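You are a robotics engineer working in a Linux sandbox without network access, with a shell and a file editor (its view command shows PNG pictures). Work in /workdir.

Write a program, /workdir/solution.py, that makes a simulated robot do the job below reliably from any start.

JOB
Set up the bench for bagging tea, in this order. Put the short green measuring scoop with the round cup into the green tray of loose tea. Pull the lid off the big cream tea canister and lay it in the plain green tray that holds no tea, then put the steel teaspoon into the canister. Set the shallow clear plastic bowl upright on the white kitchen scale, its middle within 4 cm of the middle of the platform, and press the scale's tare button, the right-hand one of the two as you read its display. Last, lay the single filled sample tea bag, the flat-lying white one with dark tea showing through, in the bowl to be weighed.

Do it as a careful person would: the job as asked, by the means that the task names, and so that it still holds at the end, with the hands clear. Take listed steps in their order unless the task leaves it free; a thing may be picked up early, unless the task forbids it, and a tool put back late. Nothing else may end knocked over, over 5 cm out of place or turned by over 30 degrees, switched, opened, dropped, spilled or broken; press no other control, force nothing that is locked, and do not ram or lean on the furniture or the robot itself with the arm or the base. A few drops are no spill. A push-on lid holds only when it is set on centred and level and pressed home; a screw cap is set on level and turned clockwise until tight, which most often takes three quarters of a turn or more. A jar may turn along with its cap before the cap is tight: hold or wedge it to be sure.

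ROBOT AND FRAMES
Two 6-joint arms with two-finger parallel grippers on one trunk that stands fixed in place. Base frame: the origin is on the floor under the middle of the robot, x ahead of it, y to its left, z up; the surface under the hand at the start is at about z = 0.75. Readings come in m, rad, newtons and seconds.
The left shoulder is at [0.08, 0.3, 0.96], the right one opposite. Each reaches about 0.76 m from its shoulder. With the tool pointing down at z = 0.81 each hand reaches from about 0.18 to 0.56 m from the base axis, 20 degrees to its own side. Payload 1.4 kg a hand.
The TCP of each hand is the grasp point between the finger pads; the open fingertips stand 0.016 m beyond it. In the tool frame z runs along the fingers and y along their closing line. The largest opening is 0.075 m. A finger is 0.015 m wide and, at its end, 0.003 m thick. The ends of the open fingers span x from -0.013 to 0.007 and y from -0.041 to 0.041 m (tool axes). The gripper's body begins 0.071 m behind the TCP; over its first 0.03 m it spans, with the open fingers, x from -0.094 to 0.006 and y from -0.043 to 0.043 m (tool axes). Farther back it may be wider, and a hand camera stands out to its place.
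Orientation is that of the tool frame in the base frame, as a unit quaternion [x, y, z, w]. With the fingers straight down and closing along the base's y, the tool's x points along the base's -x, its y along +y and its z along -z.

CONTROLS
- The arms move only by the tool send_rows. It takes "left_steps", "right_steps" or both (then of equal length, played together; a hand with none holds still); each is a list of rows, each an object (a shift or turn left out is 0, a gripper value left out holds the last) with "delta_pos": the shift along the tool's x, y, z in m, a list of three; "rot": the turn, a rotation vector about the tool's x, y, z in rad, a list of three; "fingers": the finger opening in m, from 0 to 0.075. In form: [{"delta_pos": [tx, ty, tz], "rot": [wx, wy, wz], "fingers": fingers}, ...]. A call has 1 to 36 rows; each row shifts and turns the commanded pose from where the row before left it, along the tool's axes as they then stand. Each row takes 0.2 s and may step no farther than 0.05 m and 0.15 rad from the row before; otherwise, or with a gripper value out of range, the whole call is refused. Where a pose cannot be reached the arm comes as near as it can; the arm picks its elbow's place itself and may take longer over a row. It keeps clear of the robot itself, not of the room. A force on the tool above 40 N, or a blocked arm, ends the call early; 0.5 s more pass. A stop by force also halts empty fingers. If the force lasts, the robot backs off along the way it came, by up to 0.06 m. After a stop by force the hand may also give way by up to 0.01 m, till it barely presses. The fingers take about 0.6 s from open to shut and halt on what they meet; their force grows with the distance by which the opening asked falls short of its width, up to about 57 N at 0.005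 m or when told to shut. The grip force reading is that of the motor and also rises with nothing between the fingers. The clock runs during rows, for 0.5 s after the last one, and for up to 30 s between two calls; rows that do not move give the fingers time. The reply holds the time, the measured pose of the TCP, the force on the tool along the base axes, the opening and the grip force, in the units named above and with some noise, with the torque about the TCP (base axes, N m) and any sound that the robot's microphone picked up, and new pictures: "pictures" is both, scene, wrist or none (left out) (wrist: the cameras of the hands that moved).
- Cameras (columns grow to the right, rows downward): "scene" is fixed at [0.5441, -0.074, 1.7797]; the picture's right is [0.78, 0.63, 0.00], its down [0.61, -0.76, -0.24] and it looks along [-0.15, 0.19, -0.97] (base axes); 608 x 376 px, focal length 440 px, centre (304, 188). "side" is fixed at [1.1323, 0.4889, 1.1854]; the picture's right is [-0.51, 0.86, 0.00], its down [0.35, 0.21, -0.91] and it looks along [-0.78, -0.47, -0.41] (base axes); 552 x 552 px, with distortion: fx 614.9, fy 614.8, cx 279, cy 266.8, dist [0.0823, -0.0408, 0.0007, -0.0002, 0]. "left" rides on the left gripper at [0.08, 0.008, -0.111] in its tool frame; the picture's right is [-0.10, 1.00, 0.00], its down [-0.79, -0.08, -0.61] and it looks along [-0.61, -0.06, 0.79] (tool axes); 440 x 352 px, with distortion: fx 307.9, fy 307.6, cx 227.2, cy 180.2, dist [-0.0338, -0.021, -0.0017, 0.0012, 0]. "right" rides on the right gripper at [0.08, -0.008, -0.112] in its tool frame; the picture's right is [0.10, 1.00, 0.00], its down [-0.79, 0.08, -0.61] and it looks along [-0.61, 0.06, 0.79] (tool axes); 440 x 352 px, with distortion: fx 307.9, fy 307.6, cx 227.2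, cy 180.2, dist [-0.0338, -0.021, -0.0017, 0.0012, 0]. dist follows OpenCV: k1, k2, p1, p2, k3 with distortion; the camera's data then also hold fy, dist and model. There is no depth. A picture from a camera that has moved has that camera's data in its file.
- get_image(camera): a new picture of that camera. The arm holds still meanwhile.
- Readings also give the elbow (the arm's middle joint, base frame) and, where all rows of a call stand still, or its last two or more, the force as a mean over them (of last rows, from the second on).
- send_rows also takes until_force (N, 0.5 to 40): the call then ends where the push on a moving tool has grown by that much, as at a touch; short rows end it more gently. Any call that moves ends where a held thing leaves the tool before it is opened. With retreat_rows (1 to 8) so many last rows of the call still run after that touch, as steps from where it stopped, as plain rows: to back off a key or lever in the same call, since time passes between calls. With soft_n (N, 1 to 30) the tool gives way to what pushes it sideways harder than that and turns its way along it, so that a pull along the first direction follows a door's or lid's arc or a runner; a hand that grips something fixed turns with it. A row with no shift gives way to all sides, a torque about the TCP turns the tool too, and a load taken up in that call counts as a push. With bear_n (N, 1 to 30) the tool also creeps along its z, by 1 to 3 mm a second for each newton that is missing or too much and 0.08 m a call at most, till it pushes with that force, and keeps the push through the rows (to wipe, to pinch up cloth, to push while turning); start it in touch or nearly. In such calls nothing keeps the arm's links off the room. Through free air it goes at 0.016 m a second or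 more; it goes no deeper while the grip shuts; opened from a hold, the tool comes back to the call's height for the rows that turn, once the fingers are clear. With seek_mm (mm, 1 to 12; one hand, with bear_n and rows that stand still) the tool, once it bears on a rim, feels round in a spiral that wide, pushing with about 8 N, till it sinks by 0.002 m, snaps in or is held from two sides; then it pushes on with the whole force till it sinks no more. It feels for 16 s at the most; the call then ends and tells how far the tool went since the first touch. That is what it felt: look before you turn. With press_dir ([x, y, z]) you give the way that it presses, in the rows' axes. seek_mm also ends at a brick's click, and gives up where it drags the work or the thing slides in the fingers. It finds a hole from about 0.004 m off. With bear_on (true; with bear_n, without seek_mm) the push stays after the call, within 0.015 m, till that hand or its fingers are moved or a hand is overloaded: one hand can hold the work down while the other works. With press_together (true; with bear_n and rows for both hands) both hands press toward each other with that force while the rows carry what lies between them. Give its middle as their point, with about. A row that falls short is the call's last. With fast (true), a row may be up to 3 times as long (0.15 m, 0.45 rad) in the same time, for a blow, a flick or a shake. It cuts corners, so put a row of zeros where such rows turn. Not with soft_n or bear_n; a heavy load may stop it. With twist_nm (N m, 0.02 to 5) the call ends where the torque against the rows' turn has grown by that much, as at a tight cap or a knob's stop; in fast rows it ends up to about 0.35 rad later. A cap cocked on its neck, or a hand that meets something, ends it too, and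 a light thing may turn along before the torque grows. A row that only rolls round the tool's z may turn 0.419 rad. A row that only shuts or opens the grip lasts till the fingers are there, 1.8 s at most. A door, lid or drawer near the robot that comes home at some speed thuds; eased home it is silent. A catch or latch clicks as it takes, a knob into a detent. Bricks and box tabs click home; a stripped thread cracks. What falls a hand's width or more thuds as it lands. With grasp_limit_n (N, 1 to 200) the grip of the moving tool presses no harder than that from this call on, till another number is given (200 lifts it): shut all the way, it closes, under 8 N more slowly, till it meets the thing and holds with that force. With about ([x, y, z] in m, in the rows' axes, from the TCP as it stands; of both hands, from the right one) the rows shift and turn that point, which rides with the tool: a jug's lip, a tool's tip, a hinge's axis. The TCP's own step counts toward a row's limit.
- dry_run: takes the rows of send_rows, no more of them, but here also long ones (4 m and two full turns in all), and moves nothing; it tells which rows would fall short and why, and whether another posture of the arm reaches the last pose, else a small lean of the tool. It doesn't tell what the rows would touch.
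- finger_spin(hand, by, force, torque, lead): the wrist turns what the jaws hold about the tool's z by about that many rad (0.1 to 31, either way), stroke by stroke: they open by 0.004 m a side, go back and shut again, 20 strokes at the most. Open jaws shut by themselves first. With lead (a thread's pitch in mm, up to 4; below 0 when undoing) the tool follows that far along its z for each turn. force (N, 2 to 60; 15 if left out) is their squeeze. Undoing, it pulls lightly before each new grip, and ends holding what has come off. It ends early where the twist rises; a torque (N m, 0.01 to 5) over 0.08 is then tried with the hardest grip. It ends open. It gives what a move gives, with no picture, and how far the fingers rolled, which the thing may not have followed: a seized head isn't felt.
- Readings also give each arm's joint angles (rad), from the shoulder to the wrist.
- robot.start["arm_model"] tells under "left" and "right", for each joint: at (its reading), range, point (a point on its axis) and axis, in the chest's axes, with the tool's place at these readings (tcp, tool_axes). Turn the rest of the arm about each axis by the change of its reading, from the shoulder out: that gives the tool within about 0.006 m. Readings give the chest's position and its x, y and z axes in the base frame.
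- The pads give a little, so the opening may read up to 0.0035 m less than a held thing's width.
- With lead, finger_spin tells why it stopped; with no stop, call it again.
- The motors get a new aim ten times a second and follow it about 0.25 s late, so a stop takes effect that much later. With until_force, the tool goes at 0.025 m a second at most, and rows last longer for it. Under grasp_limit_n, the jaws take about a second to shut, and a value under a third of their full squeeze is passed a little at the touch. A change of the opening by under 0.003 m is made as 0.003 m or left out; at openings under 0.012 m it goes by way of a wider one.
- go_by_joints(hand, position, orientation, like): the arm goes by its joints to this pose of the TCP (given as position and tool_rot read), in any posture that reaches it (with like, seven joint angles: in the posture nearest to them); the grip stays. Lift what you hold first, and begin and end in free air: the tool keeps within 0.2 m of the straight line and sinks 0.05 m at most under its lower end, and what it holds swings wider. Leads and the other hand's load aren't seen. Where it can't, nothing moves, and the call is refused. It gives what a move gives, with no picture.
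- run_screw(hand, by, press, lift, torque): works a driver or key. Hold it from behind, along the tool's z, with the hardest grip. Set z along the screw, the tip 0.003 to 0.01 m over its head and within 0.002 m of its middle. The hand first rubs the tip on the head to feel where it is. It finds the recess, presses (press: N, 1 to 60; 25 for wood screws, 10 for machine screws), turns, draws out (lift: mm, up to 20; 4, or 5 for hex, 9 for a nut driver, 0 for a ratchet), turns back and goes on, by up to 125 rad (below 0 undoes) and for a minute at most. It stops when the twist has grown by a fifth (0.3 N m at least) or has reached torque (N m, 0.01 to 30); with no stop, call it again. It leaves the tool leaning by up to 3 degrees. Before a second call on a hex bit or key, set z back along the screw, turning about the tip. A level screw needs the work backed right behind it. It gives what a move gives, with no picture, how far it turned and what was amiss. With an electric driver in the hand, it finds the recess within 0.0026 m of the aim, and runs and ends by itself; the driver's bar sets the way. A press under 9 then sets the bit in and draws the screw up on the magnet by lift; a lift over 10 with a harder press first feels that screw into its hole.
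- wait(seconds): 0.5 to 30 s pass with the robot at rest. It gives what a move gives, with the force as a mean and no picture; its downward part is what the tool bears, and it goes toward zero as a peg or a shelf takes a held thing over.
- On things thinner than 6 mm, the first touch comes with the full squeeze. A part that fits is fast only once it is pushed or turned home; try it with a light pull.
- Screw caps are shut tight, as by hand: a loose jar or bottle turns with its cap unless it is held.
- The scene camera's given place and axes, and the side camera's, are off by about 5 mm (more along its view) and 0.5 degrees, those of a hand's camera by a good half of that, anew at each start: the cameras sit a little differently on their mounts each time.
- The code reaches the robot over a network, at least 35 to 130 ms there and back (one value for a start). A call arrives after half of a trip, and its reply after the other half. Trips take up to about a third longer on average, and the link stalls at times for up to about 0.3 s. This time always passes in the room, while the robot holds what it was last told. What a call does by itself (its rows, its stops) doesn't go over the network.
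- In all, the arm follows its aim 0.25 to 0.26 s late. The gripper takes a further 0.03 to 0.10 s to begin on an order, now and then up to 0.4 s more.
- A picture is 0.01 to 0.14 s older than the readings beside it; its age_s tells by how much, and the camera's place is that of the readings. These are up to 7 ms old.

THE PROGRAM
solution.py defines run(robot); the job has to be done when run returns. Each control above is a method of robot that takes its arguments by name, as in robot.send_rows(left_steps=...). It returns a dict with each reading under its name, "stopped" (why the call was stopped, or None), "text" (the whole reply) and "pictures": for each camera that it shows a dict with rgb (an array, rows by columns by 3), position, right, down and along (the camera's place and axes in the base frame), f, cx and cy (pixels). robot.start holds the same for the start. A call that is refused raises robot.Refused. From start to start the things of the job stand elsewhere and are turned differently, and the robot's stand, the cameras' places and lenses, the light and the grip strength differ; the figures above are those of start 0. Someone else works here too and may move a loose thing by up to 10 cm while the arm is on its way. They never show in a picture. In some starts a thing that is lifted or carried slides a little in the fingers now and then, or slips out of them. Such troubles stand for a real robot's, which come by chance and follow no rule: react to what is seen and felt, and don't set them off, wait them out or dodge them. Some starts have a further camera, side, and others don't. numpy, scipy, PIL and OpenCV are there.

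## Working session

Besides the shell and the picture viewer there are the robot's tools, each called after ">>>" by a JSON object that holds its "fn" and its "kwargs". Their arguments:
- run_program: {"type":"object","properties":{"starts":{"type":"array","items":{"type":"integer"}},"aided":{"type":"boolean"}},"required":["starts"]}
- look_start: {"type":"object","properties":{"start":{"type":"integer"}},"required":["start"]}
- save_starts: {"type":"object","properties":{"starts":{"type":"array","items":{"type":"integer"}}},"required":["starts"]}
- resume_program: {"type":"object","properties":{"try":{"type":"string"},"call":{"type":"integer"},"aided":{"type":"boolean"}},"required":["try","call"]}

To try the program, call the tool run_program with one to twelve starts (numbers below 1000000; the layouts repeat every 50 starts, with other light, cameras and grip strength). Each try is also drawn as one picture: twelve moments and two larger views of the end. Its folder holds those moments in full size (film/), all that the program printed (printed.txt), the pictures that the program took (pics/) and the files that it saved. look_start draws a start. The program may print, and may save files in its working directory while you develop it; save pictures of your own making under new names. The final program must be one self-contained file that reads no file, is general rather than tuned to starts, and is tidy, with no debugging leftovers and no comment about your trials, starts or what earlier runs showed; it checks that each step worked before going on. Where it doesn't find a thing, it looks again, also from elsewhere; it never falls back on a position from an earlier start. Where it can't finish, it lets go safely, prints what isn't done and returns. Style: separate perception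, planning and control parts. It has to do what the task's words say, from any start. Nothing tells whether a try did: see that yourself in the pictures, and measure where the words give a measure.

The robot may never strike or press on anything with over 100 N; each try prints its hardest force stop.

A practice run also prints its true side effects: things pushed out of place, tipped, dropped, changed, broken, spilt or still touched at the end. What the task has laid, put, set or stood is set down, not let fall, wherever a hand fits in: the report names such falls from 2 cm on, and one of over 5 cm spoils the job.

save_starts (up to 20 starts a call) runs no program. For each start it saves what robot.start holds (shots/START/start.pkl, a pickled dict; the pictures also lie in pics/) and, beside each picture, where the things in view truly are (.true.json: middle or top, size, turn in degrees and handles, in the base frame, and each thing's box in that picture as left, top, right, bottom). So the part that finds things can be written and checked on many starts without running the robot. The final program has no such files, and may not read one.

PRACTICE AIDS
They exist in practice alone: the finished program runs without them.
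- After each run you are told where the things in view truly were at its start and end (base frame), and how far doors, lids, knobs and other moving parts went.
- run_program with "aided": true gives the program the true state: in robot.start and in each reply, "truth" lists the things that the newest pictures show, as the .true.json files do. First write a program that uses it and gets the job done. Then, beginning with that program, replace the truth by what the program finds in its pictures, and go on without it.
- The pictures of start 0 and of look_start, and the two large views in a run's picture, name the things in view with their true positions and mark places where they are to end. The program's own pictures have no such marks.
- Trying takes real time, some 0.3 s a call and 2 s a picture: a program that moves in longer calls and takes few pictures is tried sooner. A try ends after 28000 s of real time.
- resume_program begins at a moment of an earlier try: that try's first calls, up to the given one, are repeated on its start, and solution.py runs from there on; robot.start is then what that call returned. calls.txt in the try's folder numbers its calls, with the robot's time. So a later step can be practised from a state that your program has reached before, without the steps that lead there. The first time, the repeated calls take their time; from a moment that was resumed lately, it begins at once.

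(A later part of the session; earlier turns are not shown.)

```bash
cd /workdir && cat src/30_kin.py src/35_plan.py
```

```text
# =====================================================================================
# Planning
# =====================================================================================

class Kinematics:
    """Closed-form kinematics of one arm: a turning shoulder, three pitch joints and a wrist.

    The hand is truly turned from its reading by wrist_error, given in the axes before the last joint.
    """

    MOVING = [0, 1, 3, 4, 5, 6]

    def __init__(self, model, chest):
        at, points, axes = (np.array(model[key]) for key in ('at', 'point', 'axis'))
        self.limits = np.array(model['range'])[self.MOVING]
        self.base = points[0] + chest
        self.sense = np.sign(axes[0][2])
        plane = np.array([np.cross(axes[1], UP), UP])
        upper, fore = plane @ (points[3] - points[1]), plane @ (points[4] - points[3])
        wrist = points[6] + axes[6] * ((points[5] - points[6]) @ axes[6])
        self.shoulder = plane @ (points[1] - points[0])
        self.links = np.linalg.norm([upper, fore, plane @ (wrist - points[4])], axis=1)
        self.zeros = np.array([np.arctan2(*upper) - at[1], np.arctan2(*fore) - at[1] - at[3], 0.0])
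        self.wrist = np.array(model['tool_axes']) @ (wrist - model['tcp'])
        self.wrist_error = np.zeros(3)
        self.shunned = []     # poses in which something went wrong

    def heading(self, point):
        return bearing(point - self.base)

    def chain(self, joints):
        """Elbow, wrist pitch joint and wrist centre, and the axes of the last pitch link."""
        heading = self.sense * joints[..., 0]
        out = direction(heading)
        angles = np.cumsum(joints[..., 1:4], -1) + self.zeros
        points = [self.base + out * self.shoulder[0] + UP * self.shoulder[1]]
        for i, length in enumerate(self.links):
            angle = angles[..., i, None]
            points.append(points[-1] + length * (out * np.sin(angle) + UP * np.cos(angle)))
        return *points[1:], turn('z', heading) @ turn('y', angles[..., 2])

    def forward(self, joints):
        *_, centre, link = self.chain(joints)
        axes = link @ turn('x', self.sense * (joints[..., 4] - np.pi / 2)) @ turn('z', self.sense * joints[..., 5])
        return centre - apply(axes, self.wrist), axes

    def inverse(self, place, axes):
        """Joint angles, and how much room (about in rad; below 0: out of reach) they leave."""
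        centre = place + apply(axes, self.wrist) - self.base
        heading = bearing(centre)
        local = turn('z', -heading) @ axes
        x, z = local[..., 0], local[..., 2]
        pitch = np.arctan2(z[..., 0], z[..., 2]) % (2 * np.pi)
        x_unrolled = turn('y', pitch)[..., 0]
        roll = np.arctan2((x * np.cross(z, x_unrolled)).sum(-1), (x * x_unrolled).sum(-1))
        upper, fore, last = self.links
        out = np.hypot(centre[..., 0], centre[..., 1]) - self.shoulder[0] - last * np.sin(pitch)
        up = centre[..., 2] - self.shoulder[1] - last * np.cos(pitch)
        span, line = np.hypot(out, up), np.arctan2(out, up)
        first = line - np.arccos(np.clip((upper ** 2 + span ** 2 - fore ** 2) / (2 * upper * span), -1, 1))
        second = line + np.arccos(np.clip((fore ** 2 + span ** 2 - upper ** 2) / (2 * fore * span), -1, 1))
        first, second = first - self.zeros[0], second - self.zeros[1]
        joints = np.stack([self.sense * heading, first, second - first, pitch - second,
                           np.pi / 2 - self.sense * np.arcsin(np.clip(z[..., 1], -1, 1)), self.sense * roll], -1)
        room = np.minimum(joints - self.limits[:, 0], self.limits[:, 1] - joints).min(-1)
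        return joints, np.minimum(room, 10 * (upper + fore - span))

    def roll(self, place, axes):
        return turn('z', self.sense * self.inverse(place, axes)[0][..., 5])

    def misreading(self, place, axes):
        roll = self.roll(place, axes)
        return transposed(roll) @ rotation(self.wrist_error) @ roll

    def as_true(self, place, read_axes):
        return read_axes @ self.misreading(place, read_axes)

    def as_read(self, place, true_axes):
        return true_axes @ transposed(self.misreading(place, true_axes))

    def room(self, place, true_axes):
        return self.inverse(place, self.as_read(place, true_axes))[1]


# ----- Keeping clear -----------------------------------------------------------------

CAMERA = np.array([0.080, 0.0, -0.111])
CAMERA_SLANT = np.radians(37.6)


def hand_balls(opening):
    """Balls (x, y, z and radius in the tool frame) round the hand; the last two are its fingertips."""
    balls = [(0.086, 0.0, -0.118, 0.022), (0.05, 0.0, -0.122, 0.008), (0.02, 0.0, -0.125, 0.008),
             (-0.044, 0.0, -0.115, 0.032), (-0.044, 0.0, -0.165, 0.032)]
    balls += [(x, y, -0.083, 0.012) for x in (-0.084, -0.044, -0.004) for y in (-0.033, 0.0, 0.033)]
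    finger = [(0.004, -0.02, 0.004), (0.002, -0.04, 0.007), (0.0, -0.06, 0.011), (-0.025, -0.014, 0.003),
              (-0.036, -0.033, 0.005), (-0.047, -0.05, 0.007), (-0.07, -0.064, 0.008), (-0.086, -0.066, 0.009),
              (0.0, 0.008, 0.003)]
    balls += [(x, side * (opening / 2 + radius), z, radius) for x, z, radius in finger for side in (-1, 1)]
    return np.array(balls)


def box_outline_distance(local, half):
    beyond = np.abs(local[..., :2]) - half
    return np.linalg.norm(np.maximum(beyond, 0), axis=-1) + np.minimum(beyond.max(-1), 0)


def solid_distance(outside, above):
    """Distance to an upright solid, from how far a point lies outside its side and above its top."""
    return np.hypot(np.maximum(outside, 0), np.maximum(above, 0)) + np.minimum(np.maximum(outside, above), 0)


def body_distance(kinematics, points):
    """Distance from points to the robot's trunk, which rises in two steps, and to the arm's own shoulder."""
    x, z, radial = points[..., 0], points[..., 2], np.linalg.norm((points - kinematics.base)[..., :2], axis=-1)
    return np.min([solid_distance(x - 0.172, z - 0.88), solid_distance(x - 0.11, z - 0.98), solid_distance(radial - 0.09, z - 1.04)], 0)


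def thing_distance(thing, points):
    """Distance from points to an upright solid or wall that stands in for the thing."""
    local = thing.local(points)
    radial = np.hypot(local[..., 0], local[..., 1])
    if thing.kind in ('tea tray', 'plain tray'):
        outside, height = np.abs(box_outline_distance(local, TRAY_HALF) + 0.008) - 0.008, TRAY_HEIGHT
    elif thing.kind == 'basket':
        outside, height = box_outline_distance(local, BASKET_HALF), BASKET_HEIGHT
    elif thing.kind == 'clutter':
        outside, height = box_outline_distance(local, CLUTTER_HALF), CLUTTER_HEIGHT
    elif thing.kind in ('scale', 'scale front'):
        outside, height = np.hypot((local[..., 0] + 0.023) * 0.78, local[..., 1]) - 0.068, PLATFORM_HEIGHT
    elif thing.kind == 'open canister':
        outside, height = np.abs(radial - CAN_RADIUS + 0.002) - 0.002, CAN_HEIGHT
    elif thing.kind == 'bowl':
        outside, height = np.abs(radial - BOWL_RADIUS + 0.006) - 0.006, BOWL_HEIGHT
    elif thing.kind == 'canister':
        outside, height = radial - LID_RADIUS, np.where(radial < 0.035, 0.133, 0.11)
    else:
        radius, height = {'lid': (0.05, 0.04), 'scoop': (SCOOP_RADIUS, SCOOP_HEIGHT), 'bag': (0.04, 0.016),
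                          'spoon': (0.01, 0.01)}[thing.kind]
        outside = radial - radius
    return solid_distance(outside, local[..., 2] - height)


def clearance(kinematics, place, axes, opening, obstacles, load=None):
    """The least gap that the hand, wrist, forearm and any load (tool-frame points) leave to what is round them."""
    elbow, pitch_joint, centre, link = kinematics.chain(kinematics.inverse(place, axes)[0])
    balls = hand_balls(opening)
    if load is not None:
        balls = np.r_[np.c_[load, np.zeros(len(load))], balls]
    arm = np.stack([centre + 0.065 * link[..., 0], pitch_joint, 0.7 * pitch_joint + 0.3 * elbow], -2)
    points = np.concatenate([arm, place[..., None, :] + balls[:, :3] @ transposed(axes)], -2)
    above_table = points[..., 2] - TABLE_Z
    above_table[..., -2:] = np.inf
    gaps = np.min([above_table, body_distance(kinematics, points)] + [thing_distance(thing, points) for thing in obstacles], 0)
    return (gaps - np.r_[0.04, 0.045, 0.035, balls[:, 3]]).min(-1)


def merit(kinematics, places, axes, opening, obstacles, rise):
    """0 for poses with ample room and clearance, less for tight ones, minus infinity for unusable ones."""
    room = np.minimum(kinematics.room(places, axes), kinematics.room(places + rise * UP, axes))
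    usable = room > 0.08
    gap = np.zeros(len(room))
    gap[usable] = clearance(kinematics, places[usable], axes[usable], opening, obstacles)
    value = -2 * np.maximum(0.3 - room, 0) - 40 * np.maximum(0.014 - gap, 0)
    for place, shunned_axes in kinematics.shunned:
        unlike = np.linalg.norm(places - place, axis=1) / 0.2 + np.linalg.norm(axes - shunned_axes, axis=(1, 2))
        value -= 0.5 * np.maximum(1 - unlike, 0)
    return np.where(usable & (gap > 0), value, -np.inf)


def ceiling(kinematics, place, axes):
    """The height to which the hand can rise straight from this pose as read."""
    places = place + np.arange(0, 0.3, 0.005)[:, None] * UP
    room = kinematics.inverse(places, axes)[1]
    return places[np.r_[room[1:] < min(room[0], 0.1), True].argmax(), 2]


def plan_route(kinematics, start, goal, opening, obstacles, lowest, load=None):
    """Poses as read: straight up from the start, then a swing of the joints to above the goal, no higher than needed.

    Where the hand can't rise far enough at either end, the shoulder lifts it in between.
    """
    ceilings = [ceiling(kinematics, *end) for end in (start, goal)]
    arch = np.minimum(1.5 * np.sin(np.linspace(0, np.pi, 40)), 1)
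    best, best_gap = None, -np.inf
    for level in lowest + np.arange(0, 0.26, 0.012):
        ends = [(np.r_[place[:2], np.clip(level, place[2], top)], axes) for (place, axes), top in zip((start, goal), ceilings)]
        joints = np.linspace(*(kinematics.inverse(*end)[0] for end in ends), 40)
        joints[:, 1] -= arch * 2 * max(level - min(ceilings), 0)
        places, axes = kinematics.forward(joints)
        places[[0, -1]], axes[[0, -1]] = zip(*ends)
        gap = clearance(kinematics, places, axes, opening, obstacles, load).min()
        if gap > best_gap + 0.001:
            best, best_gap = (places, axes), gap
        if gap > 0.022:
            break
    routed(best, best_gap)
    return best


# ----- Where to look from ------------------------------------------------------------

def share_in_view(places, axes, points):
    """For poses of the hand: the share of the points that its camera sees past the fingers."""
    local = ((points - places[:, None]) @ axes - CAMERA) @ turn('y', -CAMERA_SLANT)
    across, up = (local[..., i] / np.maximum(local[..., 2], 1e-3) for i in (1, 0))
    return ((np.abs(across) < 0.58) & (up < 0.48) & ((up > 0.16) | ((np.abs(across) < 0.2) & (up > -0.2)))).mean(1)


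def plan_look(kinematics, points, obstacles, like=None):
    """A pose well above the bench from which the camera sees the points, turned like the given axes if it can be."""
    middle = points.mean(0)
    swing, pitch, roll = grid(np.radians([-25, 0, 25]), np.radians(np.arange(-20, 41, 10)), np.radians(np.arange(-135, 136, 45)))
    turns = tool_axes(kinematics.heading(middle) + swing, pitch, roll)
    if like is not None:
        turns = np.r_[turns, like[None]]
    chosen, slant, distance = grid(np.arange(len(turns)), np.radians([18, 24, 30, 36]), np.arange(0.2, 0.46, 0.04))
    axes, rays = turns[chosen], turn('y', -slant)[..., 2]
    places = middle - apply(axes, CAMERA + distance[:, None] * rays)
    liking = 3 * share_in_view(places, axes, points) - 1.5 * distance - 1.5 * np.maximum(apply(axes, rays)[:, 2] + 0.8, 0)
    liking -= 0.4 * np.linalg.norm(rotation_vector(axes @ (TOOL_DOWN if like is None else like).T), axis=1) ** 1.5 / 2
    liking[(places[:, 2] < SAFE_LEVEL) | (np.abs(places[:, 1]) > 0.42)] = -np.inf
    liking += merit(kinematics, places, axes, OPEN, obstacles, 0.0)
    best = liking.argmax()
    return liking[best], places[best], axes[best]


# ----- How to take and where to put each thing ---------------------------------------

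@dataclass
class Grasps:
    """Ways to take a thing: where the fingers meet it, the tool's axes, and how well each is liked."""
    contacts: np.ndarray
    axes: np.ndarray
    liking: np.ndarray
    seated: np.ndarray = None     # axes that would take it untilted, where the grip tilts it


@dataclass
class Rests:
    """Ways to put a thing down: the spot under its anchor, its axes, and how well each is liked."""
    spots: np.ndarray
    axes: np.ndarray
    liking: np.ndarray


@dataclass
class Handling:
    grasps: callable
    pad: np.ndarray        # the point between the fingers that meets the thing, in the tool frame
    body: np.ndarray       # points round the thing, in its frame
    opening: float         # on the way in and out
    widths: tuple          # the opening reads between these while the thing is held
    hover: float           # how far above the grasp the last look is taken
    entry: float           # from how far above it is lowered into its place
    shut: float = 0.0
    squeeze: float = 200
    flat: bool = False     # it is taken with the fingertips on the table
    sink: float = 0.01     # how far below the planned height it is lowered at most
    snug: float = 0.0      # how far it is slid toward its lower side before it is let go
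    anchor: tuple = (0.0, 0.0, 0.0)


@dataclass
class Hold:
    """A pose in which a hand takes a thing, in the thing's frame, and the thing's pose in that hand."""
    local_place: np.ndarray
    local_axes: np.ndarray
    thing_place: np.ndarray
    thing_axes: np.ndarray

    def pose(self, thing):
        return thing.point(self.local_place), turn('z', thing.yaw) @ self.local_axes

    def in_hand(self, points):
        return self.thing_place + points @ self.thing_axes.T


def rim_pinches(thing, heading, radius, height, wall_slope):
    """One finger inside a cup and one outside, on the side toward the shoulder."""
    swing, pitch, roll, lean = grid(np.radians(np.arange(-60, 61, 15)), np.radians(np.arange(18, 51, 4)),
                                    np.radians([-90, 90]), np.radians([-22, -12, -2]))
    liking = -0.25 * np.abs(swing) - np.abs(pitch - wall_slope) - 0.5 * np.abs(lean + np.radians(12))
    return Grasps(thing.place + height * UP - radius * direction(heading + swing),
                  tool_axes(heading + swing, pitch, roll, lean), liking, tool_axes(heading + swing, wall_slope, roll, lean))


def scoop_grasps(scoop, heading):
    grasps = rim_pinches(scoop, heading, 0.0215, 0.013, np.radians(18))
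    from_handle = np.abs(bearing(scoop.local(grasps.contacts)))
    grasps.liking -= 3 * np.maximum(np.radians(62) - from_handle, 0)
    return grasps


def bowl_grasps(bowl, heading):
    return rim_pinches(bowl, heading, 0.072, 0.021, np.radians(22))


def knob_grasps(lid, heading):
    swing, pitch, roll = grid(np.radians([-20, 0, 20]), np.radians(np.arange(0, 41, 5)), np.radians([-90, -45, 0, 45, 90]))
    liking = -0.25 * np.abs(swing) - 0.3 * np.abs(pitch - np.radians(15)) - 0.2 * np.abs(roll)
    return Grasps(np.tile(lid.place + KNOB_HEIGHT * UP, (len(roll), 1)), tool_axes(heading + swing, pitch, roll), liking)


def across_grasps(thing, alongs, pitches, tilts):
    """The fingers close across a flat thing's length, their tips on the table, at the first of the alongs if they can."""
    along, reverse, pitch, tilt = grid(alongs, [0, np.pi], np.radians(pitches), np.radians(tilts))
    axes = turn('z', thing.yaw + reverse) @ turn('x', tilt) @ tool_axes(0.0, pitch)
    liking = -0.4 * np.abs(pitch - np.radians(5)) - 1.5 * np.abs(tilt) - 10 * np.abs(along - alongs[0])
    return Grasps(thing.point(along[:, None] * [1, 0, 0]), axes, liking)


def spoon_grasps(spoon, heading):
    return across_grasps(spoon, [-0.036, -0.046], np.arange(-40, 41, 5), [-16, -8, 0, 8, 16])


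def bag_grasps(bag, heading):
    return across_grasps(bag, [-0.020], np.arange(-20, 41, 5), [0])


HANDLING = {
    'scoop': Handling(scoop_grasps, np.array([0, 0, 0.014]),
                      np.r_[ring(0.018, 0.0, 8), ring(SCOOP_RADIUS, SCOOP_HEIGHT, 8), [[SCOOP_HANDLE, 0, SCOOP_HEIGHT]]],
                      opening=0.024, widths=(0.0012, 0.012), hover=0.05, entry=0.06, squeeze=15),
    'lid': Handling(knob_grasps, np.array([-0.002, 0, 0.009]), ring(LID_RADIUS, 0.0, 24),
                    opening=0.046, widths=(0.012, 0.027), hover=0.04, entry=0.07, snug=0.012),
    'spoon': Handling(spoon_grasps, np.array([0.001, 0, 0.016]), path([(-0.07, 0, 0.003), (0.072, 0, 0.005)], 0.01),
                      opening=0.026, widths=(0.002, 0.014), hover=0.045, entry=0.11, flat=True, sink=0.014,
                      anchor=(0.07, 0, 0.005)),
    'bowl': Handling(bowl_grasps, np.array([0, 0, 0.014]), np.r_[ring(0.047, 0.0, 12), ring(BOWL_RADIUS, BOWL_HEIGHT, 16)],
                     opening=0.030, widths=(0.0012, 0.014), hover=0.05, entry=0.04, squeeze=20),
    'bag': Handling(bag_grasps, np.array([0.003, 0, 0.016]), frame(BAG_HALF - 0.008, 0.0, 0.02),
                    opening=OPEN, widths=(0.03, 0.06), hover=0.03, entry=0.05, shut=0.038, flat=True, sink=-0.004),
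}


def upright_rests(spots, spot_liking, most_tilt):
    """Any turn about z on any of the spots, tilted no more than this."""
    tilts = np.r_[[[0, 0, 0]], *(ring(tilt, count=8) for tilt in np.radians([most_tilt / 2, most_tilt]))]
    spot, yaw, tilt = grid(np.arange(len(spots)), np.radians(np.arange(0, 360, 12)), np.arange(len(tilts)))
    liking = spot_liking[spot] - 1.5 * np.linalg.norm(tilts[tilt], axis=1)
    return Rests(spots[spot], rotation(tilts[tilt]) @ turn('z', yaw), liking)


TEA_SPOTS = np.array([(x, 0, TEA_DEPTH) for x in (-0.075, -0.06, -0.04, 0.04, 0.06, 0.075)])


def scoop_rests(tea_tray, bare):
    """On the tea, where it is bare."""
    return upright_rests(tea_tray.point(TEA_SPOTS), 2 * (bare - bare.max()), 16)


def lid_rests(tray):
    """The lid is wider than the tray's floor, so it is laid with one edge on the floor and one against the wall."""
    along, side, nod, yaw = grid([-0.045, -0.02, 0.0, 0.02, 0.045], [-1, 1], np.radians([-8, -4, 0, 4, 8]),
                                 np.radians(np.arange(0, 360, 12)))
    axes = turn('z', tray.yaw) @ turn('y', nod) @ turn('x', side * np.radians(30)) @ turn('z', yaw)
    spots = tray.point(np.c_[along, side * 0.010, np.full(len(side), TRAY_FLOOR)])
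    return Rests(spots, axes, -1.5 * np.abs(nod) - 2 * np.abs(along))


def spoon_rests(canister):
    """Its head in the tea, as deep as the hand gets it, and its handle slanting up to just inside the rim."""
    height, slant, toward, spin = grid([0.01, 0.02], np.radians([20, 28, 36]), *[np.radians(np.arange(0, 360, 15))] * 2)
    axes = turn('z', toward) @ turn('y', np.pi / 2 - slant) @ turn('x', spin)
    past_middle = np.maximum((CAN_HEIGHT + 0.01 - height) * np.tan(slant) - 0.044, 0.0)
    return Rests(canister.place + height[:, None] * UP + past_middle[:, None] * direction(toward), axes,
                 -0.5 * np.abs(slant - np.radians(28)) - 20 * (height - 0.01))


def bowl_rests(scale, neighbours):
    """Near the platform's middle, where it leaves the buttons free and touches none of the neighbours."""
    offsets = np.c_[(*grid([0.004, 0.01], np.arange(-0.016, 0.017, 0.004), [PLATFORM_HEIGHT]),)]
    spots = scale.point(offsets)
    rims = spots[:, None] + ring(BOWL_RADIUS, BOWL_HEIGHT - 0.012)
    gaps = np.min([np.full(len(spots), 0.015)] + [thing_distance(thing, rims).min(1) for thing in neighbours], 0)
    best = np.argmax(gaps - 0.3 * np.linalg.norm(offsets[:, :2] - [0.01, 0], axis=1))
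    return upright_rests(spots[[best]], np.zeros(1), 10)


def bag_rests(bowl):
    return upright_rests(bowl.point([[0, 0, 0.005]]), np.zeros(1), 12)


def plan_release(kinematics, handling, hold, rests, obstacles):
    """The best pose of the hand for putting down what it holds, with its merit."""
    axes = rests.axes @ hold.thing_axes.T
    origins = rests.spots - apply(rests.axes, handling.anchor)
    origins[:, 2] = rests.spots[:, 2] - (rests.axes[:, 2] @ handling.body.T).min(1)
    places = origins - apply(axes, hold.thing_place)
    value = rests.liking - 0.03 * np.linalg.norm(rotation_vector(axes @ TOOL_DOWN), axis=1)
    value += merit(kinematics, places, axes, handling.opening, obstacles, 0.09)
    best = value.argmax()
    return value[best], places[best], axes[best]


def plan_hold(kinematics, thing, rests, obstacles):
    """The best way for this arm to take the thing so that it can also put it down, with its merit."""
    handling = HANDLING[thing.kind]
    grasps = handling.grasps(thing, kinematics.heading(thing.place))
    places = grasps.contacts - grasps.axes @ handling.pad
    values = grasps.liking + merit(kinematics, places, grasps.axes, handling.opening, obstacles, 0.08)
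    seated = grasps.axes if grasps.seated is None else grasps.seated
    best, best_value = None, -np.inf
    for i in np.argsort(-values)[:40]:
        if values[i] <= best_value:
            break
        hold = Hold(thing.local(places[i]), turn('z', -thing.yaw) @ grasps.axes[i],
                    handling.pad + (thing.place - grasps.contacts[i]) @ seated[i], seated[i].T @ turn('z', thing.yaw))
        value = values[i] + plan_release(kinematics, handling, hold, rests, obstacles)[0]
        if value > best_value:
            best, best_value = hold, value
    return best_value, best


PRESSING_TIP = np.array([0.003, 0.0, 0.0155])


def plan_press(kinematics, scale, obstacles):
    """The pose, in the scale's frame, in which the shut fingers touch the tare button, with its merit."""
    button = scale.point(TARE_BUTTON)
    swing, pitch, roll = grid(np.radians(np.arange(-30, 31, 15)), np.radians(np.arange(0, 41, 5)), np.radians(np.arange(-90, 91, 15)))
    axes = tool_axes(kinematics.heading(button) + swing, pitch, roll)
    places = button - axes @ PRESSING_TIP
    values = merit(kinematics, places, axes, 0.0, obstacles, 0.08) - 0.3 * pitch - 0.2 * np.abs(swing) - 0.1 * np.abs(roll)
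    values -= 1.5 * np.maximum((axes @ turn('y', -CAMERA_SLANT))[:, 2, 2] + 0.6, 0)     # the camera looks down steeply enough
    values -= 0.3 * level_distance(button, kinematics.base)
    best = values.argmax()
    return values[best], Hold(scale.local(places[best]), turn('z', -scale.yaw) @ axes[best], None, None)
```

```bash
cd /workdir && cat src/40_control.py src/45_bench.py
```

```text
# =====================================================================================
# Control
# =====================================================================================

class Interrupted(Exception):
    """A step went otherwise than planned and has to be begun afresh."""


class Arm:
    """Moves one arm. It keeps the pose last commanded, since the soft joints trail it.

    Axes given to its moves are the true ones; the aim and the routes are kept as read.
    """

    MAX_ROWS = 36
    MAX_LEAD = 0.022      # how far the command may run ahead of the hand while it settles
    STILL = {'delta_pos': [0.0, 0.0, 0.0]}

    def __init__(self, robot, side):
        self.robot, self.side = robot, side
        self.kinematics = Kinematics(robot.start['arm_model'][side], np.array(robot.start['chest position']))
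        self.camera = HandCamera(self.kinematics)
        self.load = None      # points round what the hand holds, in the tool frame
        self.sounds = []
        self.read(robot.start)
        self.aim_place, self.aim_axes = self.place, self.read_axes

    @property
    def axes(self):
        return self.kinematics.as_true(self.place, self.read_axes)

    def read(self, reply):
        self.reply = reply
        self.place = np.array(reply[f'{self.side}_position'])
        self.read_axes = Rotation.from_quat(reply[f'{self.side}_tool_rot']).as_matrix()
        self.opening = reply[f'{self.side}_opening']
        self.sounds += re.findall(r'heard: (.*)', reply.get('text', ''))
        self.force = np.array(reply.get(f'{self.side}_mean force', reply[f'{self.side}_contact_force']))

    def send(self, rows, **options):
        for first in range(0, len(rows), self.MAX_ROWS):
            try:
                self.read(self.robot.send_rows(**{f'{self.side}_steps': rows[first:first + self.MAX_ROWS]}, **options))
                trouble = self.reply['stopped'] or ('out of reach' in self.reply['text'] and 'it fell short')
            except self.robot.Refused as refusal:
                trouble = refusal
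            if trouble:
                self.aim_place, self.aim_axes = self.place, self.read_axes
                raise Interrupted(f'the {self.side} arm was stopped: {trouble}')

    def shun(self):
        """Later plans keep away from the pose that the hand is in."""
        self.kinematics.shunned.append((self.place, self.axes))

    def follow(self, places, read_axes, pace, opening=None):
        """Commands a move through these poses, by no more than the pace in a row."""
        places, turns = np.r_[self.aim_place[None], places], Rotation.from_matrix(np.r_[self.aim_axes[None], read_axes])
        efforts = np.maximum(np.linalg.norm(np.diff(places, axis=0), axis=1) / pace, (turns[:-1].inv() * turns[1:]).magnitude() / 0.12)
        marks = np.r_[0, np.cumsum(efforts + 1e-6)]
        at = np.linspace(0, marks[-1], int(marks[-1]) + 2)[1:]
        rows = []
        for place, axes in zip(np.transpose([np.interp(at, marks, column) for column in places.T]), Slerp(marks, turns)(at).as_matrix()):
            rows.append({'delta_pos': ((place - self.aim_place) @ self.aim_axes).tolist(),
                         'rot': rotation_vector(self.aim_axes.T @ axes).tolist()})
            self.aim_place, self.aim_axes = place, axes
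        if opening is not None:
            rows[0]['fingers'] = opening
        self.send(rows)

    def shift(self, vector, pace=0.02):
        self.follow([self.aim_place + vector], [self.aim_axes], pace)

    def reach(self, place, axes, tolerance=0.0015, tries=4, pace=0.02):
        """Moves straight until the hand itself, and not just the command, is at this pose."""
        read_axes = self.kinematics.as_read(place, axes)
        for _ in range(tries):
            miss, twist = place - self.place, rotation_vector(read_axes @ self.read_axes.T)
            if np.linalg.norm(miss) < tolerance and np.linalg.norm(twist) < 0.02:
                break
            lead, swing = self.aim_place - self.place, rotation_vector(self.aim_axes @ self.read_axes.T)
            self.follow([place + limited(lead, self.MAX_LEAD)], [rotation(limited(swing, 0.06)) @ read_axes], pace)

    def travel(self, place, axes, obstacles, lowest=SAFE_LEVEL, opening=None):
        """Rises, swings over the obstacles, setting the fingers meanwhile, and comes down to about this pose."""
        goal = (place, self.kinematics.as_read(place, axes))
        places, read_axes = plan_route(self.kinematics, (self.place, self.read_axes), goal,
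                                       max(self.opening, opening or 0.0), obstacles, lowest, self.load)
        pace = 0.045 if self.load is None else 0.028
        if places[0, 2] > self.place[2] + 0.002:
            self.reach(places[0], self.axes, 0.008, 2, pace)
        self.follow(places, read_axes, pace, opening)
        if places[-1, 2] > place[2] + 0.002:
            self.follow([place], [goal[1]], 0.025)

    def lower(self, place, axes, deeper=0.0, firmness=0.006):
        """Comes down from above this place to that much below it, or until something bears the hand.

        It is borne when it stays behind its command by the firmness more than it does in free air.
        """
        self.reach(place + 0.03 * UP, axes, 0.002, 3)
        self.shift(-0.016 * UP, 0.008)
        trail = self.place[2] - self.aim_place[2]
        while self.place[2] > place[2] - deeper + 0.001:
            press = self.place[2] - self.aim_place[2] - trail
            stepped(self, place, press)
            if press > firmness:
                self.shift((press - 0.002) * UP)
                break
            sideways = limited((place - self.place)[:2], 0.004) * 0.7 * (press < 0.003)
            self.shift(np.r_[sideways, -np.clip(self.place[2] - place[2] + deeper, 0.002, 0.004)])

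    def rise(self, height):
        """Goes straight up by about this much, gently at first."""
        place, axes = self.place, self.axes
        height = min(height, ceiling(self.kinematics, place, self.read_axes) - place[2])
        self.follow([place + min(height, 0.02) * UP], [self.read_axes], 0.007)
        self.reach(place + height * UP, axes, 0.012, 2, 0.012)

    def grip(self, opening, force=200):
        self.send([{'fingers': opening}], grasp_limit_n=force)

    def look(self):
        """A view from the hand's camera, without what the hand holds."""
        self.send([self.STILL], pictures='wrist')
        view = self.camera.view(self.reply['pictures'][self.side], self.place, self.read_axes, self.opening)
        if self.load is not None:
            view.hide(self.place + self.load @ self.axes.T, 0.006)
        return view

    def hide_in(self, view):
        """Marks what the arm and its load cover in another camera's view."""
        elbow, pitch_joint, centre, _ = self.kinematics.chain(self.kinematics.inverse(self.place, self.read_axes)[0])
        for ends, radius in (((self.kinematics.base, elbow), 0.06), ((elbow, pitch_joint), 0.055), ((pitch_joint, centre), 0.07)):
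            view.hide(np.array(ends), radius)
        view.hide(self.place + hand_balls(self.opening)[:, :3] @ self.axes.T, 0.025)
        if self.load is not None:
            view.hide(self.place + self.load @ self.axes.T, 0.015)


# =====================================================================================
# Keeping track of the bench
# =====================================================================================

PARKING = {'left': (np.array([0.22, 0.50, 1.0]), tool_axes(np.radians(50), np.radians(5))),
           'right': (np.array([0.26, -0.34, 1.0]), tool_axes(np.radians(-10), np.radians(5)))}
BENCH_MIDDLE, BENCH_SPAN = np.array([0.56, 0.0, TABLE_Z]), (0.28, 0.5)
LOOKOUTS = [np.array([x, y, TABLE_Z]) for x in (0.40, 0.60) for y in (-0.28, -0.09, 0.10, 0.29)]
# The second of each pair shows best from above, so it is placed by its distance from the first.
NEIGHBOURS = {'tea tray': 'plain tray', 'scale': 'basket'}


class Bench:
    """Knows where the things are, from the scene camera and, more exactly, from the cameras on the hands."""

    def __init__(self, robot, arms):
        self.robot, self.arms = robot, arms
        self.things = {}
        self.overhead = {}            # where the scene camera last saw each thing
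        self.overhead_views = {}      # and the view in which it did
        self.offset = np.zeros(3)     # from there to where the hands find it
        self.doubted = []             # what the scene camera saw and a hand's camera then didn't
        self.view = None              # the latest view from a hand

    def obstacles(self, *left_out):
        things = [thing for kind, thing in self.things.items() if kind not in left_out]
        if 'plain tray' in self.things:
            tray = self.things['plain tray']
            beside = [tray.point([0, side * (TRAY_HALF[1] + 0.025 + CLUTTER_HALF[1]), 0]) for side in (-1, 1)]
            things.append(Thing('clutter', max(beside, key=lambda place: place[1]), tray.yaw))
        return things

    def change(self, kind, new_kind):
        """The same thing is from now on known by other looks."""
        for known in (self.things, self.overhead):
            if kind in known:
                known[new_kind] = replace(known.pop(kind), kind=new_kind)
        self.overhead_views[new_kind] = self.overhead_views.get(kind)

    def forget(self, kind):
        self.things.pop(kind, None)
        self.overhead.pop(kind, None)

    def park(self, *arms):
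        """Takes these arms out of the way and out of the scene camera's view."""
        for arm in arms:
            place, axes = PARKING[arm.side]
            if np.linalg.norm(arm.place - place) > 0.04:
                arm.travel(place, axes, self.obstacles(), place[2])

    def find(self, view, guess, span, known, trusted=False):
        """Looks for a thing near the guess. The empty bags in the basket are never taken for the sample."""
        if guess.kind == 'bag' and 'basket' in known:
            view = view.without(known['basket'].point(frame(BASKET_HALF - 0.005, BASKET_HEIGHT)))
        return sight(view, guess, span, trusted)

    # ----- With the scene camera -----

    def scene_view(self):
        view = View(self.robot.get_image(camera='scene')['pictures']['scene'])
        for arm in self.arms:
            arm.hide_in(view)
        return view

    def looks_moved(self, kind, view, least_likeness=0.5):
        return kind in self.overhead and likeness(self.overhead_views[kind], view, self.overhead[kind]) < least_likeness

    def survey(self, *kinds):
        """Parks the arms and looks for these things from above: near where they were, else over the whole bench."""
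        self.park(*self.arms)
        view = self.scene_view()
        for kind in kinds:
            if kind in self.overhead and not self.looks_moved(kind, view, 0.85):
                continue
            guesses = [(self.things[kind].shifted(-self.offset), 0.125)] if kind in self.things else []
            for guess, span in guesses + [(first_guess(kind, BENCH_MIDDLE), BENCH_SPAN)]:
                sighting = self.find(view, guess, span, self.overhead)
                if sighting and not any(doubt.kind == kind and level_distance(doubt.place, sighting.thing.place) < 0.01
                                        for doubt in self.doubted):
                    self.note_overhead(sighting.thing, view)
                    break
            else:
                self.overhead.pop(kind, None)

    def note_overhead(self, seen, view):
        """Moves a known thing as far as it has moved in the scene camera, unless a hand has seen that already."""
        known, before, thing = self.things.get(seen.kind), self.overhead.get(seen.kind), seen.shifted(self.offset)
        if known:
            options = [known]
            if before:
                options.append(replace(known.shifted((seen.place - before.place) * [1, 1, 0]), yaw=seen.yaw))
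            nearest = min(options, key=lambda option: level_distance(option.place, thing.place))
            if level_distance(nearest.place, thing.place) < 0.035:
                thing = nearest
        self.things[seen.kind], self.overhead[seen.kind], self.overhead_views[seen.kind] = thing, seen, view

    # ----- With the cameras on the hands -----

    def note_sighting(self, arm, sighting):
        if not sighting:
            return None
        arm.camera.learn(sighting)
        self.view = self.view.twisted(sighting.twist)
        thing = self.things[sighting.thing.kind] = sighting.thing
        above, neighbour = self.overhead.get(thing.kind), self.overhead.get(NEIGHBOURS.get(thing.kind))
        if thing.kind in NEIGHBOURS and above and level_distance(above.place, thing.place) < 0.04:
            self.offset = (thing.place - above.place) * [1, 1, 0]
            if neighbour:
                self.things[neighbour.kind] = neighbour.shifted(self.offset)
        return thing

    def confirm(self, arm, thing):
        """Measures a thing once more from where the hand is."""
        self.view = arm.look()
        return self.note_sighting(arm, confirm(self.view, thing))

    def look_at(self, arm, points, like=None):
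        self.park(*(other for other in self.arms if other is not arm))
        value, place, axes = plan_look(arm.kinematics, points, self.obstacles(), like)
        if value == -np.inf:
            raise Interrupted(f'the {arm.side} hand finds no place to look from')
        arm.travel(place, axes, self.obstacles(), opening=OPEN if arm.load is None else None)
        self.view = arm.look()

    def inspect(self, arm, kind, like=None):
        """A known thing as the hand's camera measures it; if it isn't seen from two sides, it has to be found anew."""
        guess = self.things[kind]
        for _ in range(2):
            self.look_at(arm, guess.point(np.concatenate([outline.points for outline in LOOKS[kind].outlines])[::4]), like)
            if kind in NEIGHBOURS.values() and kind in self.overhead:
                return guess
            thing = self.note_sighting(arm, self.find(self.view, guess, 0.12, self.things, trusted=True))
            if thing:
                return thing
            arm.shun()
        if kind in self.overhead:
            self.doubted.append(self.overhead[kind])
        self.forget(kind)
        raise Interrupted(f'the {kind} is not where it was')

    def nearest_arm(self, place):
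        return min(self.arms, key=lambda arm: level_distance(arm.kinematics.base, place))

    def seek(self, kind):
        """Looks over the bench with the hands' cameras, place by place."""
        for spot in LOOKOUTS:
            arm = self.nearest_arm(spot)
            self.look_at(arm, spot + ring(0.13, count=16))
            if self.note_sighting(arm, self.find(self.view, first_guess(kind, spot), 0.16, self.things)):
                return
        self.doubted.clear()
        raise Interrupted(f'the {kind} was not found')

    def locate(self, *kinds):
        """Makes sure that the places of these things are known, and brings those of the others up to date."""
        self.survey(*dict.fromkeys([*self.overhead, *kinds]))
        for kind in kinds:
            if kind not in self.things:
                self.seek(kind)


def first_guess(kind, place):
    level = TABLE_Z + TRAY_FLOOR * (kind == 'scoop')
    return Thing(kind, np.r_[place[:2], level], level=level)
```

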